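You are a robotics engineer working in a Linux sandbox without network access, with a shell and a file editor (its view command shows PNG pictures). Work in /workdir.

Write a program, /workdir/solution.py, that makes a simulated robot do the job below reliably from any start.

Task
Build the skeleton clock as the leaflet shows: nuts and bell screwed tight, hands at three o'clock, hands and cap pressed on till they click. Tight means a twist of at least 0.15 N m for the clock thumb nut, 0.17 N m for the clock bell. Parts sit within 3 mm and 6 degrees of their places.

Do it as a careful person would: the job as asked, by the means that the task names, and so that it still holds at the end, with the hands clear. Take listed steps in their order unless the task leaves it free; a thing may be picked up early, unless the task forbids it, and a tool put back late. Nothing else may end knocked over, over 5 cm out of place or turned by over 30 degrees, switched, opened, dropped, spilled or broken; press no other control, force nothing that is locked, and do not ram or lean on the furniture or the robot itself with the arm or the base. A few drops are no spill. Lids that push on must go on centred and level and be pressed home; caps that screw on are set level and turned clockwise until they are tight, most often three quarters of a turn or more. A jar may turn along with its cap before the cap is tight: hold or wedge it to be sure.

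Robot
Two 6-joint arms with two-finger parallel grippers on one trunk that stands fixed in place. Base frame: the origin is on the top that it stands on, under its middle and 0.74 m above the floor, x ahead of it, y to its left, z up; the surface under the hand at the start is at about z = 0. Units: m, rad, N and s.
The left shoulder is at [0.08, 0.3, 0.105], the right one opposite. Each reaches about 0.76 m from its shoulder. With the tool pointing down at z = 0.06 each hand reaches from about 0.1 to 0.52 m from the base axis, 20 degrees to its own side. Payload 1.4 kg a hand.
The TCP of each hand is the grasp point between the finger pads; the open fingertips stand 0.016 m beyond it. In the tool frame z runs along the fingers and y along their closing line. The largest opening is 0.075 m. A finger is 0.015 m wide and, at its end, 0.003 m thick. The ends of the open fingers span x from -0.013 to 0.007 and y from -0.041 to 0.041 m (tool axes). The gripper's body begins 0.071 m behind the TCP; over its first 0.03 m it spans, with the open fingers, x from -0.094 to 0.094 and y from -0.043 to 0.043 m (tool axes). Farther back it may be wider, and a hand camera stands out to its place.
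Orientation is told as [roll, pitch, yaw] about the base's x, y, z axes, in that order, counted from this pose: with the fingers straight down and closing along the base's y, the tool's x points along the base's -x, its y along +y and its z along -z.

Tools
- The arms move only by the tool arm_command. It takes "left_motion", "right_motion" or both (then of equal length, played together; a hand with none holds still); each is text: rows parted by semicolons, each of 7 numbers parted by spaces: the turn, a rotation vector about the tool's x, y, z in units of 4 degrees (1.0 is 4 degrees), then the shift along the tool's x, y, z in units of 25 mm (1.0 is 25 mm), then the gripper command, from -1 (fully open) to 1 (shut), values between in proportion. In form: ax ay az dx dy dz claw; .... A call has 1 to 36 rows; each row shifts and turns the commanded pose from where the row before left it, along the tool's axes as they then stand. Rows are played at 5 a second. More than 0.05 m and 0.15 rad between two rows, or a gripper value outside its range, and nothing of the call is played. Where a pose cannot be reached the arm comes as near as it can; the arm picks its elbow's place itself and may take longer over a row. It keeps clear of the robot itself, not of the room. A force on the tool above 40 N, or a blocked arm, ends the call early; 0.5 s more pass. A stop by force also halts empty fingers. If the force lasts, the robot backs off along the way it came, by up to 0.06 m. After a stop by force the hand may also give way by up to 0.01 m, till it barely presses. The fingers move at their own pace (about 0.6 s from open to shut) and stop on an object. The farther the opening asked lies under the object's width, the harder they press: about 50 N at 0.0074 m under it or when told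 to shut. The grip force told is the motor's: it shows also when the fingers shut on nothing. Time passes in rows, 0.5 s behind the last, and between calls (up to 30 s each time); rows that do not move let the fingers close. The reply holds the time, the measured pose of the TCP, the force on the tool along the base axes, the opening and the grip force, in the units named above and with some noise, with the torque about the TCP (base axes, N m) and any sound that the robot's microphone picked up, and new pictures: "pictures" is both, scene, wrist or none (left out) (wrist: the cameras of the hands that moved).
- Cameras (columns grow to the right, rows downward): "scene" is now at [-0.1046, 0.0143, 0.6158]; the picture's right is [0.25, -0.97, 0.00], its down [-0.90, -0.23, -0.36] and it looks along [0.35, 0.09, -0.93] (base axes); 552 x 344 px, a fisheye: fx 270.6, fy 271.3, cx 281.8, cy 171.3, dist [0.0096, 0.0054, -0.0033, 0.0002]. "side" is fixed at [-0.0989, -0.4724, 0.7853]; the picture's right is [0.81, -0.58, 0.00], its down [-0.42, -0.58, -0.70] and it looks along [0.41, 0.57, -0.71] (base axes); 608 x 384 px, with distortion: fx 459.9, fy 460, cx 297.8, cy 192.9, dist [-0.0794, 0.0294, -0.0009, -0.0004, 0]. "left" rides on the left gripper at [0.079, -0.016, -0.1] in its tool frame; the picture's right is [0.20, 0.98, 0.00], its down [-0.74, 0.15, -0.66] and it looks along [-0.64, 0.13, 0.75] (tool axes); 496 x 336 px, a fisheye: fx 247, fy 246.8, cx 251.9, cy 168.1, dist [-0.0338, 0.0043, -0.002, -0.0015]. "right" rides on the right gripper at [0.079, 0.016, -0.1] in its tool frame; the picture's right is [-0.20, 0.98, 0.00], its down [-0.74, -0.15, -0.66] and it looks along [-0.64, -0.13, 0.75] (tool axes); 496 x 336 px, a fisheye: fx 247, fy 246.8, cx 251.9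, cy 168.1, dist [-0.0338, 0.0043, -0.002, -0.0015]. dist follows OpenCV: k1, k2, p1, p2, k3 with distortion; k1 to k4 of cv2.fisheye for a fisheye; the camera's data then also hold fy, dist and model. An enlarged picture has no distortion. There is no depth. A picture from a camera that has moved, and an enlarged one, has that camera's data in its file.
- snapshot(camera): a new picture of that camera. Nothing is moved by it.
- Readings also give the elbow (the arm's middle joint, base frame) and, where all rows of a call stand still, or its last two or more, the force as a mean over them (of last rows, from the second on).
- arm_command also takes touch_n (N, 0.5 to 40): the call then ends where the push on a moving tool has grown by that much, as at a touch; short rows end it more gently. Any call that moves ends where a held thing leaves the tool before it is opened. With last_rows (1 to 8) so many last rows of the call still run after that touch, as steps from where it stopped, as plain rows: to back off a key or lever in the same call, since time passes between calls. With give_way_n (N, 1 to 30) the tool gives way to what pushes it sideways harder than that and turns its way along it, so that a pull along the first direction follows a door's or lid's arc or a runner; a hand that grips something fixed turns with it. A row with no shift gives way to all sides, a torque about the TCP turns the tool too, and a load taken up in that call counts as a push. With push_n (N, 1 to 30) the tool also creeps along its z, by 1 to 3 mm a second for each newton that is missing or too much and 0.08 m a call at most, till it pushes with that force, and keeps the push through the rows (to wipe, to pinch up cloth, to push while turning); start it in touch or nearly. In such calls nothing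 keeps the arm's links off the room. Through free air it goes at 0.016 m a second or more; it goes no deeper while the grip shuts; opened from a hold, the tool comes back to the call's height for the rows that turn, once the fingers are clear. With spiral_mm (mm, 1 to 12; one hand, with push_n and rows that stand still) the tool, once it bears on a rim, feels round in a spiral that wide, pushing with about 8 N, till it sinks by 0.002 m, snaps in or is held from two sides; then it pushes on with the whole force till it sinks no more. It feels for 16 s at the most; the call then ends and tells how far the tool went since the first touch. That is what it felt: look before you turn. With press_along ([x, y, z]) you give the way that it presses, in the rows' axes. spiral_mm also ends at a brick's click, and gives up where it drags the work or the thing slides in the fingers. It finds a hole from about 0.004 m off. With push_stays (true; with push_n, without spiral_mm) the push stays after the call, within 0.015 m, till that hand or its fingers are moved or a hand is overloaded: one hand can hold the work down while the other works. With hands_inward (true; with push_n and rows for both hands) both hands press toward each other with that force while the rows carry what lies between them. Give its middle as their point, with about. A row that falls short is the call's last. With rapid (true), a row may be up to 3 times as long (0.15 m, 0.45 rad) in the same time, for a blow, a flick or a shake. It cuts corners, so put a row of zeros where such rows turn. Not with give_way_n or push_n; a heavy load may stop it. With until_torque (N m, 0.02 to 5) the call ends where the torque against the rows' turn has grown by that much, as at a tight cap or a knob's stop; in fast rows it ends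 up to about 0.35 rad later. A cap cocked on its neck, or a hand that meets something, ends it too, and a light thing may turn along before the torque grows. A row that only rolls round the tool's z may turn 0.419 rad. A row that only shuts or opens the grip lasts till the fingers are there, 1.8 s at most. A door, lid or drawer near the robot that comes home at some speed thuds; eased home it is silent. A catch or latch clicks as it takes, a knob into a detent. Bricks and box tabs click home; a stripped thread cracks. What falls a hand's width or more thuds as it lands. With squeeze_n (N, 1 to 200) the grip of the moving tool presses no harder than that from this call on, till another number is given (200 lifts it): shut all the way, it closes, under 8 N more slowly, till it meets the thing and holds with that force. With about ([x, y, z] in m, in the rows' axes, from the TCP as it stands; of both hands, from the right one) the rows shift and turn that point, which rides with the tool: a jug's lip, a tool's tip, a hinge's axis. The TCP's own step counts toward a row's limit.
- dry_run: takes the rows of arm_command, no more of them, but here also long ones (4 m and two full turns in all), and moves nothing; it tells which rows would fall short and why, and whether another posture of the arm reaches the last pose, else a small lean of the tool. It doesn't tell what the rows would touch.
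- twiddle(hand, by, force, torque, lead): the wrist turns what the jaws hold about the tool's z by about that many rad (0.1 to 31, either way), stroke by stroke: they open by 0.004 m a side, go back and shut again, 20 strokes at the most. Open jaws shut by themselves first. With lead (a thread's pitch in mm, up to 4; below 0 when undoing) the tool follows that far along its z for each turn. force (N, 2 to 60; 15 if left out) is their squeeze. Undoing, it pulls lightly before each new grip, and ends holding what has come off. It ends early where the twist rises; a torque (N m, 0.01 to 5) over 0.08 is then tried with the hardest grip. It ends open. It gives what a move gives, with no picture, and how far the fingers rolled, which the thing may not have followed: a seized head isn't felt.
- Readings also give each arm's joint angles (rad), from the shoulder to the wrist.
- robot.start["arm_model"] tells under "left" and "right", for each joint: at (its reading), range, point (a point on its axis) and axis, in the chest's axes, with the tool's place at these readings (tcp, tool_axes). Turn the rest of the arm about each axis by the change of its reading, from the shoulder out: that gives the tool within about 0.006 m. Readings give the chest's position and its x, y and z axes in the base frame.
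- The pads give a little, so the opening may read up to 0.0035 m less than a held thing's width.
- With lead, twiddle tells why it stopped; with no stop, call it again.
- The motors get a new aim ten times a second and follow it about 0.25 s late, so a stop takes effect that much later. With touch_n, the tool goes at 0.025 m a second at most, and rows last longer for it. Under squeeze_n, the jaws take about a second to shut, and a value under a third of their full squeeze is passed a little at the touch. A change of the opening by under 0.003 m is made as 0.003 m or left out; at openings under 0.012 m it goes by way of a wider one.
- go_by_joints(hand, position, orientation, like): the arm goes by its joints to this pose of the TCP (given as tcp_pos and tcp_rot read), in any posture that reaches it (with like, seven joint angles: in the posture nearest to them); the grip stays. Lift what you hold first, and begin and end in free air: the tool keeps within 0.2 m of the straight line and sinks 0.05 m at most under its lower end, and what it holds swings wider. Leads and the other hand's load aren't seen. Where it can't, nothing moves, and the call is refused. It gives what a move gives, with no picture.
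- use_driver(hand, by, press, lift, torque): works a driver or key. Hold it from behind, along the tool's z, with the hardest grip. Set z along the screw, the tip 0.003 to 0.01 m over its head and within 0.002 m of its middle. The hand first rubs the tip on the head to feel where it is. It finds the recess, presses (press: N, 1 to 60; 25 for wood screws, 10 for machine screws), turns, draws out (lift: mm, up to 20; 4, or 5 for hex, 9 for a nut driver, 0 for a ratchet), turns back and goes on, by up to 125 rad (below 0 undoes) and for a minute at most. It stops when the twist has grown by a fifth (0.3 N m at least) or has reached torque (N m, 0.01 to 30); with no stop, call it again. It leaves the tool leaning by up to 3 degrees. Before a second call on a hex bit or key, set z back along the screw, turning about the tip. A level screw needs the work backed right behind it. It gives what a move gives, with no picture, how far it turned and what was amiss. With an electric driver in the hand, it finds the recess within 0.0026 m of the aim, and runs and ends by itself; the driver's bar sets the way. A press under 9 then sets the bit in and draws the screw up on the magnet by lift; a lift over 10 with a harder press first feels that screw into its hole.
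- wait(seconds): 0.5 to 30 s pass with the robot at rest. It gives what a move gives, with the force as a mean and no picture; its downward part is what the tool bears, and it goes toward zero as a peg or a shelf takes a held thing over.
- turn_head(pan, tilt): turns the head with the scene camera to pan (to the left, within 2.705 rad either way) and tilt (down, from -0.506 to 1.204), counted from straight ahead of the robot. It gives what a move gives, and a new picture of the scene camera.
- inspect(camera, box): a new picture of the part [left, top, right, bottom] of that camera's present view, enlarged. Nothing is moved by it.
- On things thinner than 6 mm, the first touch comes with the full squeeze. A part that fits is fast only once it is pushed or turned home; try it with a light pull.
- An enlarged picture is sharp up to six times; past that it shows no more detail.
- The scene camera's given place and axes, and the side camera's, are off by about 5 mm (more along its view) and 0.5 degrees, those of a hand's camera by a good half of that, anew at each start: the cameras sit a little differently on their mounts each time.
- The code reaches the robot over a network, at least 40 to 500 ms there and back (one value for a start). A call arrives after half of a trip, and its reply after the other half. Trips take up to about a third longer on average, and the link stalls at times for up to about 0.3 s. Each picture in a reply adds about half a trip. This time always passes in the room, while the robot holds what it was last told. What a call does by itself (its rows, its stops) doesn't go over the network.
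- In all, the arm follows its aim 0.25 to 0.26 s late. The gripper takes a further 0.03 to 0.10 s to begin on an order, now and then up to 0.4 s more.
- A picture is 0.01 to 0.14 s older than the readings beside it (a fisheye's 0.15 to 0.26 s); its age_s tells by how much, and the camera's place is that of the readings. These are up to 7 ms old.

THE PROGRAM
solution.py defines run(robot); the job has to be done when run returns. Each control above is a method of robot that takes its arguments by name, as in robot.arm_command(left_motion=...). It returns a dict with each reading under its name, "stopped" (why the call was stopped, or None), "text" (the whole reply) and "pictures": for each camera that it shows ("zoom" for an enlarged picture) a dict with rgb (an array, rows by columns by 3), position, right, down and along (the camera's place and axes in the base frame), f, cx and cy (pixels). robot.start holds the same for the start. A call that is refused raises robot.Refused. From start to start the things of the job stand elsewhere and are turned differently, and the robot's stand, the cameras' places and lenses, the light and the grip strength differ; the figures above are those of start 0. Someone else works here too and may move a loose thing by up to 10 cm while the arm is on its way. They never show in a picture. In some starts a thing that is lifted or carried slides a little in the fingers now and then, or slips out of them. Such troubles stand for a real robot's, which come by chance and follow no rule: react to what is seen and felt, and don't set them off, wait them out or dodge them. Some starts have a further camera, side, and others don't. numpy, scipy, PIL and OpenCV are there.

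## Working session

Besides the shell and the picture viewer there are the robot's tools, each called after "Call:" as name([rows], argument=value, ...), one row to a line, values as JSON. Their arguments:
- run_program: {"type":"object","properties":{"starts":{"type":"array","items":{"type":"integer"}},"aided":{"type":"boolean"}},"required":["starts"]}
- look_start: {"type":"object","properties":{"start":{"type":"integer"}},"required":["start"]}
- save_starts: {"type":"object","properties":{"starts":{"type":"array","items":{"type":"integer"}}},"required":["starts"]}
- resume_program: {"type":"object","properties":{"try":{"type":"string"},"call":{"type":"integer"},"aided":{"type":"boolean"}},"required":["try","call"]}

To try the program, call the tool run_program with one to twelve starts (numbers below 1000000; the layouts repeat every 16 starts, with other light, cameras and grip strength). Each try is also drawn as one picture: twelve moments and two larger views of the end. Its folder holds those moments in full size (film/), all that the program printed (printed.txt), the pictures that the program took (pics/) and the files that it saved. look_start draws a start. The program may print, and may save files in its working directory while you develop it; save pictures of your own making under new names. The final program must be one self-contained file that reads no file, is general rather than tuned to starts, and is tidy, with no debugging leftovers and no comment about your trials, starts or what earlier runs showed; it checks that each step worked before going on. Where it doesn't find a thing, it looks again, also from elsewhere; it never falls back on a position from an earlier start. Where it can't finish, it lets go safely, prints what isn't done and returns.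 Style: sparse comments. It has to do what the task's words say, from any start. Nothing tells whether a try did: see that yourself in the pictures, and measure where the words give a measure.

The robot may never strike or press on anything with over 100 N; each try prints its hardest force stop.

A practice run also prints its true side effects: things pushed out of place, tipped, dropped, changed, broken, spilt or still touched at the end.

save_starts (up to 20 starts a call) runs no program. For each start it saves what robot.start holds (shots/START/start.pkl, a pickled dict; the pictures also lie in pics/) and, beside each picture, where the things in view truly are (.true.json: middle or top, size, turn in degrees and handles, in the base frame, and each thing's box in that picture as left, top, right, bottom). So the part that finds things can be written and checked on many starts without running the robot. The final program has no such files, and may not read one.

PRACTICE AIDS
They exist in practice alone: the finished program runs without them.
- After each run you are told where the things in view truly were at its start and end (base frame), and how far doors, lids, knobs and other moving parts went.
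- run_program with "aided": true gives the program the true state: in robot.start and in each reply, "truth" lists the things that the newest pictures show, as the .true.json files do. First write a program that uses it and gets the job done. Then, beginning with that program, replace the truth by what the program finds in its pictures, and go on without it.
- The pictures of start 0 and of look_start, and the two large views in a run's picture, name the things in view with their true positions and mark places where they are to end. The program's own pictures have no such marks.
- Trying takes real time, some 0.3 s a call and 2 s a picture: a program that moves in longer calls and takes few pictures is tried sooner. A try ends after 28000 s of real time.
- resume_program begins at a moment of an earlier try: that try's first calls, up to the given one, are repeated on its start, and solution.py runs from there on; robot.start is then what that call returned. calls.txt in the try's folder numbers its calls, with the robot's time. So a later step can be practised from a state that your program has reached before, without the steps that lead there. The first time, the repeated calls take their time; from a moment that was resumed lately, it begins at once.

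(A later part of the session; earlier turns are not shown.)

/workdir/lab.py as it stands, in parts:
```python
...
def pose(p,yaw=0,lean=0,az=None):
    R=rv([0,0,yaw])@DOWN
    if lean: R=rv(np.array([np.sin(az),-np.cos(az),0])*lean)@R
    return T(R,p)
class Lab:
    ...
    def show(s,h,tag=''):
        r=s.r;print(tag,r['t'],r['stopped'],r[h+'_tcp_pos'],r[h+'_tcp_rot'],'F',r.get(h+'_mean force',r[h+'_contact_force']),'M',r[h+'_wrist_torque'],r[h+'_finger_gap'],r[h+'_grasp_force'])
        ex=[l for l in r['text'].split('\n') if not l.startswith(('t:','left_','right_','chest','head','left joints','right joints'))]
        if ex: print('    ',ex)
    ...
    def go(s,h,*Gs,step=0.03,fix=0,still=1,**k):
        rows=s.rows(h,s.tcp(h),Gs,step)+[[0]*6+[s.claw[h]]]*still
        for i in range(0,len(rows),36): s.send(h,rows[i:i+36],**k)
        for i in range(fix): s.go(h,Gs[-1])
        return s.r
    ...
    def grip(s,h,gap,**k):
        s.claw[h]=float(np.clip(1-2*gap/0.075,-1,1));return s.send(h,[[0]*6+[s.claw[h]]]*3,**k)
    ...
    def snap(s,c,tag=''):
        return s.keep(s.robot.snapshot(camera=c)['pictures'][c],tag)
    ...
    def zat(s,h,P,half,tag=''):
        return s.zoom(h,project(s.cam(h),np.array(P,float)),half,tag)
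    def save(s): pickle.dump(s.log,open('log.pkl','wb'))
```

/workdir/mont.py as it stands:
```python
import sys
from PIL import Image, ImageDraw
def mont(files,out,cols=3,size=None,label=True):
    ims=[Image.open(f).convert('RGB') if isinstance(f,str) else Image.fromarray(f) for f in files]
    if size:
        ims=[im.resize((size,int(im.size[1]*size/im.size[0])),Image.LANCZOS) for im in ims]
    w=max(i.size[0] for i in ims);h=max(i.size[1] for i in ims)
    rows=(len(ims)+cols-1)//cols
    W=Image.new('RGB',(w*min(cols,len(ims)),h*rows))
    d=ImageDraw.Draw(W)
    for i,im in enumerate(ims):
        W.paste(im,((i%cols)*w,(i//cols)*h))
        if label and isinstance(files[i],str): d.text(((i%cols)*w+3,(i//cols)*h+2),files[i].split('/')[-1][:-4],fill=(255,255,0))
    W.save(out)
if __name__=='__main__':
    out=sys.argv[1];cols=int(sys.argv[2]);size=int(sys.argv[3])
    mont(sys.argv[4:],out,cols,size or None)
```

View /workdir/v/a.png

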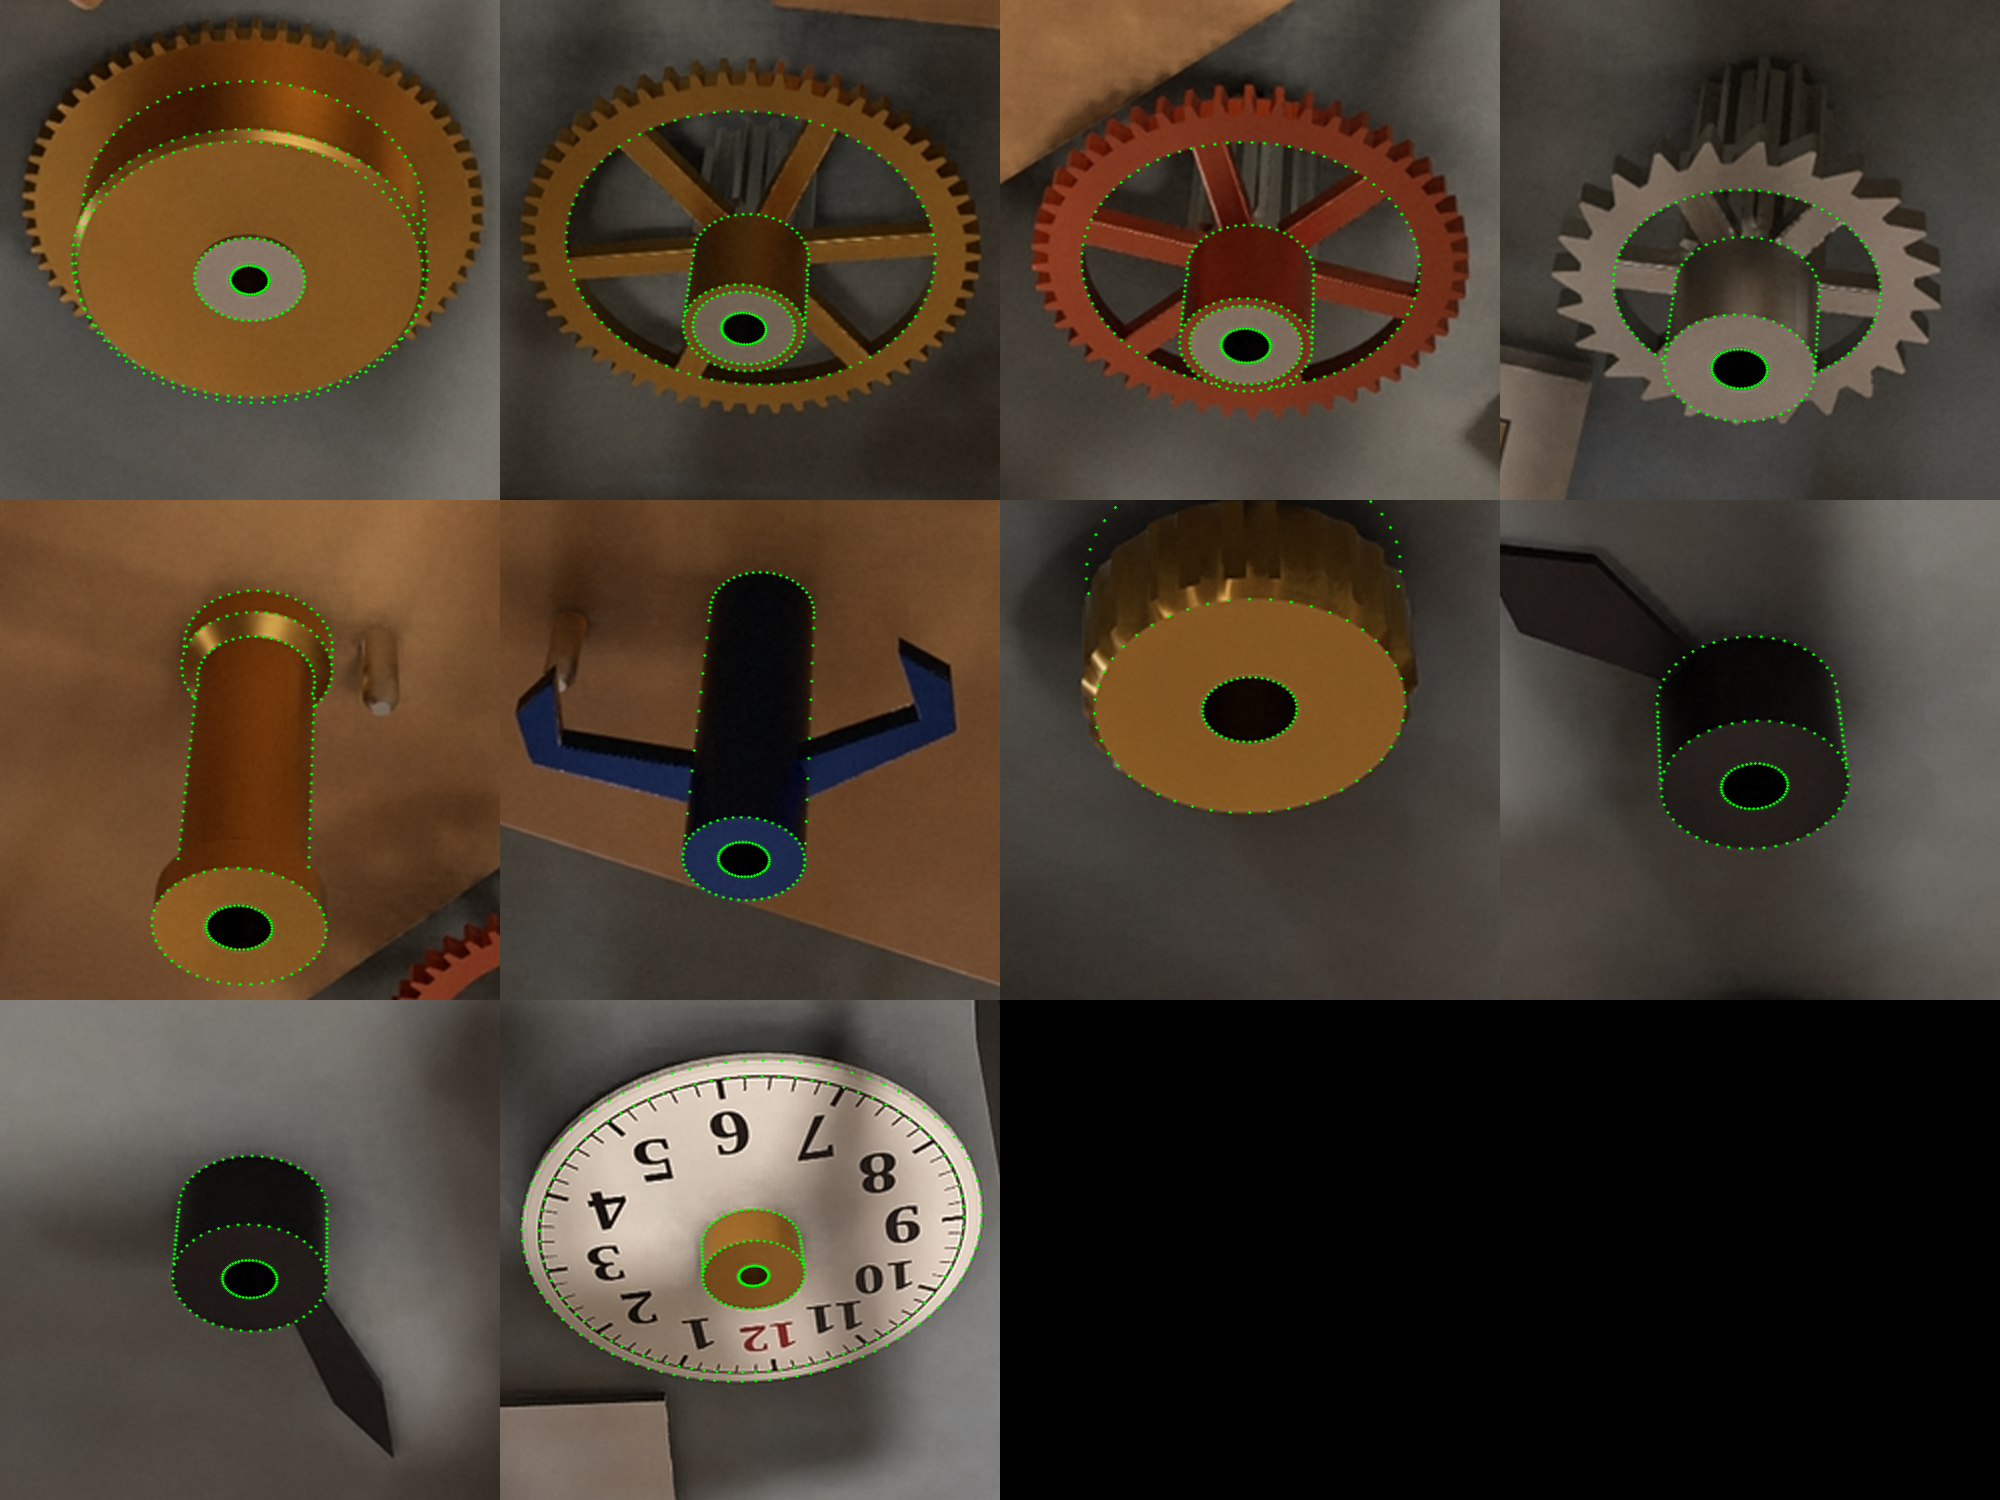

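```bash
cd /workdir
cat > solution.py <<'E'
import sys; sys.path.insert(0,'/workdir')
from lab import *
def run(robot):
    L=Lab(robot)
    L.go('right',pose([0.3,-0.2,0.13],0.5),pose([0.2,-0.13,0.13],1.0,0.2,1.0),pose([0.2,-0.05,0.15],1.45,0.8,1.45),fix=1);L.show('right')
    L.go('left',pose([0.25,0.3,0.15]))
    for yaw in(-0.12,-0.12-1.571):
        L.go('left',pose([0.22,0.16,0.125],yaw),fix=1);L.show('left')
        for g in(0.0,0.075):
            L.grip('left',g);L.zat('right',[0.22,0.16,0.175],90,'ext')
        L.grip('left',0.016);L.zat('right',[0.22,0.16,0.13],42,'ext')
    L.go('left',pose([0.3,0.3,0.14]),pose([0.45,0.42,0.1],0.3),pose([0.48,0.44,0.06],0.3,0.4,0.3));L.zat('left',[0.51,0.45,0.02],70,'bell')
    L.go('left',pose([0.48,0.44,0.09],0.3,0.2,0.3));L.zat('left',[0.51,0.45,0.02],60,'bell')
    L.go('right',pose([0.2,-0.13,0.1],0.9,0.2,1.0),pose([0.22,-0.1,0.035],0.9,0.5,0.9));L.zat('right',[0.255,-0.058,0.007],42,'nut')
    L.go('right',pose([0.22,-0.1,0.1],0.9),pose([0.12,-0.23,0.1],0.9),pose([0.125,-0.22,0.06],0.9));L.zat('right',[0.115,-0.235,0.007],60,'cap');L.snap('right')
    L.go('right',pose([0.2,-0.15,0.12],0.9))
    for p,yaw in(([0.42,-0.05,0.09],0.2),([0.39,-0.03,0.1],1.5),([0.37,-0.06,0.11],0.7)):
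        L.go('right',pose(p,yaw));L.zat('right',[0.399,-0.049,0.015],125,'plate')
    L.save()
E
```

```text
(no output)
```

Call:
run_program(starts=[0])

```text
start 0: the program ran to its end; ended at 60 s after 35 calls; force stops 0; side effects: none; picture: runs/010_start0/film.png
truly, at the start (base frame, m): spring barrel middle [0.433, 0.533, 0.008], turned -98.0 degrees; large brass wheel middle [0.451, 0.261, 0.017], turned -78.0 degrees; copper wheel middle [0.313, 0.51, 0.019], turned 5.0 degrees; steel escape wheel middle [0.487, 0.342, 0.021], turned 39.0 degrees; blue anchor middle [0.357, 0.374, 0.031], turned -57.0 degrees; clock pillar middle [0.568, 0.379, 0.022], turned -91.0 degrees; clock pillar middle [0.123, 0.189, 0.022], turned -168.0 degrees; clock pillar middle [0.301, 0.44, 0.032], turned 16.0 degrees; clock pillar middle [0.325, 0.243, 0.022], turned 53.0 degrees; front plate middle [0.399, -0.049, 0.014], turned -88.0 degrees; enamel clock face middle [0.44, -0.238, 0.015], turned -83.0 degrees; clock thumb nut middle [0.234, -0.008, 0.007], turned -46.0 degrees; clock thumb nut middle [0.255, -0.058, 0.007], turned -97.0 degrees; clock thumb nut middle [0.149, -0.14, 0.007], turned 91.0 degrees; clock thumb nut middle [0.196, -0.174, 0.007], turned 27.0 degrees; short hour hand middle [0.217, -0.106, 0.005], turned -90.0 degrees
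truly, at the end (base frame, m): spring barrel middle [0.433, 0.533, 0.008], turned -98.0 degrees; large brass wheel middle [0.451, 0.261, 0.017], turned -78.0 degrees; copper wheel middle [0.313, 0.51, 0.019], turned 5.0 degrees; steel escape wheel middle [0.487, 0.342, 0.021], turned 39.0 degrees; blue anchor middle [0.357, 0.374, 0.031], turned -57.0 degrees; clock pillar middle [0.568, 0.379, 0.022], turned -91.0 degrees; clock pillar middle [0.123, 0.189, 0.022], turned -168.0 degrees; clock pillar middle [0.301, 0.44, 0.032], turned 16.0 degrees; clock pillar middle [0.325, 0.243, 0.022], turned 53.0 degrees; front plate middle [0.399, -0.049, 0.014], turned -88.0 degrees; enamel clock face middle [0.44, -0.238, 0.015], turned -83.0 degrees; clock thumb nut middle [0.234, -0.008, 0.007], turned -46.0 degrees; clock thumb nut middle [0.255, -0.058, 0.007], turned -97.0 degrees; clock thumb nut middle [0.149, -0.14, 0.007], turned 91.0 degrees; clock thumb nut middle [0.196, -0.174, 0.007], turned 27.0 degrees; short hour hand middle [0.217, -0.106, 0.005], turned -90.0 degrees
 5.7 None [0.2001, -0.049, 0.1508] [-0.009, -0.805, 1.461] F [1.0, 1.3, 3.9] M [-0.09, 0.06, -0.09] 0.075 0.1
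 11.5 None [0.2194, 0.1603, 0.1251] [0.0, -0.002, -0.117] F [-3.0, 2.7, -2.1] M [-0.02, 0.05, -0.03] 0.075 0.0
 24.9 None [0.2204, 0.1588, 0.1251] [0.002, 0.0, -1.695] F [3.5, -3.2, 2.4] M [-0.04, -0.02, 0.06] 0.016 0.1
```

```bash
cd /workdir; P=$(ls -d runs/* | tail -1)/pics; python3 mont.py v/a.png 4 0 $(ls $P/*zoom.png | head -12)
```

```text
(no output)
```

View /workdir/v/a.png

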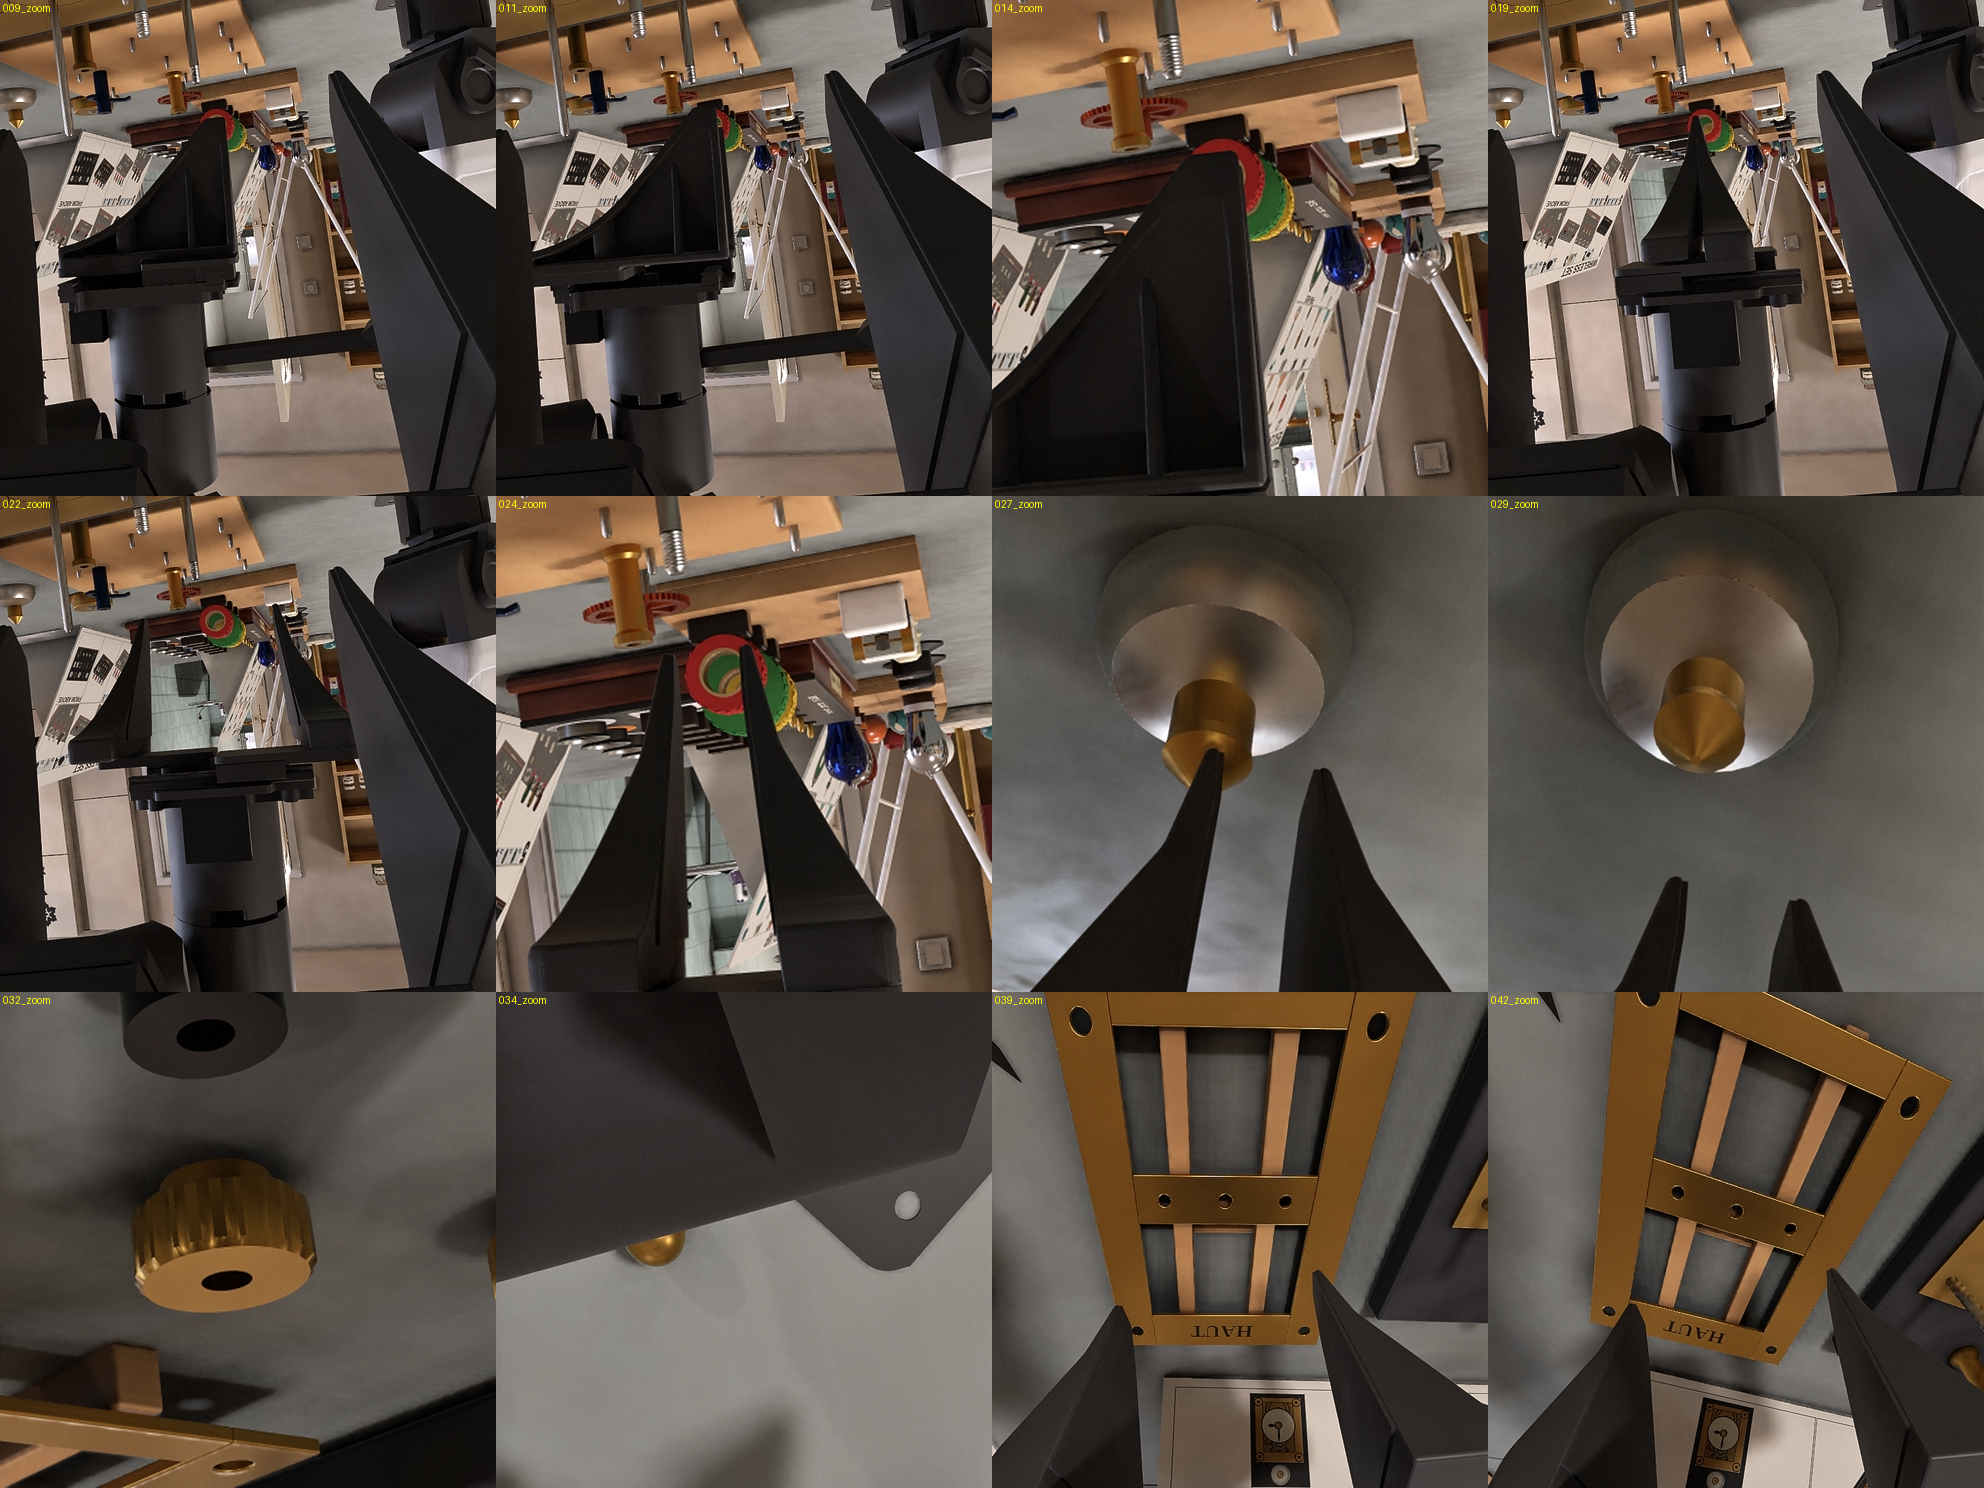

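```bash
cd /workdir; ls; cat kin.py; cat lab.py
```

```text
__pycache__
ba1.pkl
ba1.py
ba2.pkl
ba2.py
ba3.pkl
ba3.py
ba4.py
geo1.py
kin.py
lab.py
mont.py
mos.py
pics
runs
shots
solution.py
start0
truth.py
v
vis0.py
import numpy as np
from scipy.spatial.transform import Rotation as Rot
DOWN=np.diag([-1.,1.,-1.])
def rv(v): return Rot.from_rotvec(v).as_matrix()
def logR(R): return Rot.from_matrix(R).as_rotvec()
def rpy(r): return Rot.from_euler('xyz',r).as_matrix()@DOWN
def T(R,p):
    M=np.eye(4);M[:3,:3]=R;M[:3,3]=p;return M
J=[0,1,3,4,5,6]
class Kin:
    def __init__(s,m,chest):
        s.at=np.array(m['at'])[J];s.rng=np.array(m['range'])[J]
        s.pt=np.array(m['point'])[J]+chest;a=np.array(m['axis'])[J];s.ax=a/np.linalg.norm(a,axis=1)[:,None]
        u,_,v=np.linalg.svd(np.array(m['tool_axes']).T);s.T0=T(u@v,np.array(m['tcp'])+chest)
    def fk(s,q,full=False):
        M=np.eye(4);P=[];A=[]
        for i in range(6):
            P.append(M[:3,:3]@s.pt[i]+M[:3,3]);A.append(M[:3,:3]@s.ax[i])
            R=rv(s.ax[i]*(q[i]-s.at[i]));M=M@T(R,s.pt[i]-R@s.pt[i])
        M=M@s.T0
        if full: return M,np.array(P),np.array(A)
        return M
    def ik(s,G,q):
        q=np.array(q,float)
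        for _ in range(60):
            M,P,A=s.fk(q,True)
            e=np.r_[G[:3,3]-M[:3,3],0.2*logR(G[:3,:3]@M[:3,:3].T)]
            if np.linalg.norm(e)<1e-5:break
            Jm=np.vstack([np.cross(A,M[:3,3]-P).T,0.2*A.T])
            d=np.linalg.solve(Jm.T@Jm+1e-5*np.eye(6),Jm.T@e)
            q=np.clip(q+d*min(1,0.4/np.abs(d).max()),s.rng[:,0],s.rng[:,1])
        return q,np.linalg.norm(e)
import numpy as np, cv2, pickle, time
from kin import *
np.set_printoptions(precision=4,suppress=True,linewidth=200)
def project(p,P):
    d=np.atleast_2d(P)-p['position']
    c=d@np.array([p['right'],p['down'],p['along']]).T
    if p.get('model')=='fisheye':
        r=np.hypot(c[:,0],c[:,1])+1e-12; th=np.arctan2(r,c[:,2]); k=p['dist']
        td=th*(1+k[0]*th**2+k[1]*th**4+k[2]*th**6+k[3]*th**8)
        u=np.c_[p['cx']+p['f']*td*c[:,0]/r,p['cy']+p['fy']*td*c[:,1]/r]
    else:
        u=np.c_[p['cx']+p['f']*c[:,0]/c[:,2],p['cy']+p['f']*c[:,1]/c[:,2]]
    return u[0] if np.ndim(P)==1 else u
def pose(p,yaw=0,lean=0,az=None):
    R=rv([0,0,yaw])@DOWN
    if lean: R=rv(np.array([np.sin(az),-np.cos(az),0])*lean)@R
    return T(R,p)
class Lab:
    def __init__(s,robot):
        s.robot=robot;s.r=robot.start;s.log=[];s.n=0
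        st=pickle.load(open('/workdir/shots/0/start.pkl','rb'))
        s.st0=st
        s.kin={h:Kin(st['arm_model'][h],np.array(st['chest position'])) for h in('left','right')}
        s.claw={h:(1-2*s.r[h+'_finger_gap']/0.075 if s.r[h+'_grasp_force']<3 else 1) for h in('left','right')}
        s.claw={h:float(np.clip(v,-1,1)) for h,v in s.claw.items()}
    def tcp(s,h): return T(rpy(s.r[h+'_tcp_rot']),s.r[h+'_tcp_pos'])
    def show(s,h,tag=''):
        r=s.r;print(tag,r['t'],r['stopped'],r[h+'_tcp_pos'],r[h+'_tcp_rot'],'F',r.get(h+'_mean force',r[h+'_contact_force']),'M',r[h+'_wrist_torque'],r[h+'_finger_gap'],r[h+'_grasp_force'])
        ex=[l for l in r['text'].split('\n') if not l.startswith(('t:','left_','right_','chest','head','left joints','right joints'))]
        if ex: print('    ',ex)
    def send(s,h,rows,**k):
        s.r=s.robot.arm_command(**{h+'_motion':'; '.join(' '.join('%.4f'%v for v in row) for row in rows)},**k);return s.r
    def rows(s,h,A,Gs,step=0.03,turn=0.12):
        out=[]
        for G in Gs:
            w=logR(A[:3,:3].T@G[:3,:3]);d=G[:3,3]-A[:3,3]
            n=int(max(1,np.ceil(np.linalg.norm(d)/step),np.ceil(np.linalg.norm(w)/turn)))
            for i in range(n):
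                R=A[:3,:3]@rv(w*i/n)
                out.append(list(np.degrees(w/n)/4)+list(R.T@d/n/0.025)+[s.claw[h]])
            A=G
        return out
    def go(s,h,*Gs,step=0.03,fix=0,still=1,**k):
        rows=s.rows(h,s.tcp(h),Gs,step)+[[0]*6+[s.claw[h]]]*still
        for i in range(0,len(rows),36): s.send(h,rows[i:i+36],**k)
        for i in range(fix): s.go(h,Gs[-1])
        return s.r
    def rel(s,h,d,step=0.03,still=1,**k):
        A=s.tcp(h);G=A.copy();G[:3,3]+=d;return s.go(h,G,step=step,still=still,**k)
    def grip(s,h,gap,**k):
        s.claw[h]=float(np.clip(1-2*gap/0.075,-1,1));return s.send(h,[[0]*6+[s.claw[h]]]*3,**k)
    def keep(s,p,tag):
        s.log.append(dict(tag=tag,pic=p,r={k:v for k,v in s.r.items() if k!='pictures'}));return p
    def snap(s,c,tag=''):
        return s.keep(s.robot.snapshot(camera=c)['pictures'][c],tag)
    def zoom(s,c,u,half,tag=''):
        W,H={'scene':(552,344)}.get(c,(496,336))
        u=[min(max(u[0],half),W-half),min(max(u[1],half),H-half)]
        return s.keep(s.robot.inspect(camera=c,box=[int(u[0]-half),int(u[1]-half),int(u[0]+half),int(u[1]+half)])['pictures']['zoom'],tag)
    def cam(s,h):
        p=s.st0['pictures'][h];A=T(rpy(s.st0[h+'_tcp_rot']),s.st0[h+'_tcp_pos']);M=s.tcp(h)@np.linalg.inv(A)
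        q=dict(s.robot.start['pictures'][h]) if h in s.robot.start.get('pictures',{}) else dict(p)
        q['position']=M[:3,:3]@p['position']+M[:3,3]
        for k in('right','down','along'):q[k]=M[:3,:3]@p[k]
        return q
    def zat(s,h,P,half,tag=''):
        return s.zoom(h,project(s.cam(h),np.array(P,float)),half,tag)
    def save(s): pickle.dump(s.log,open('log.pkl','wb'))
```

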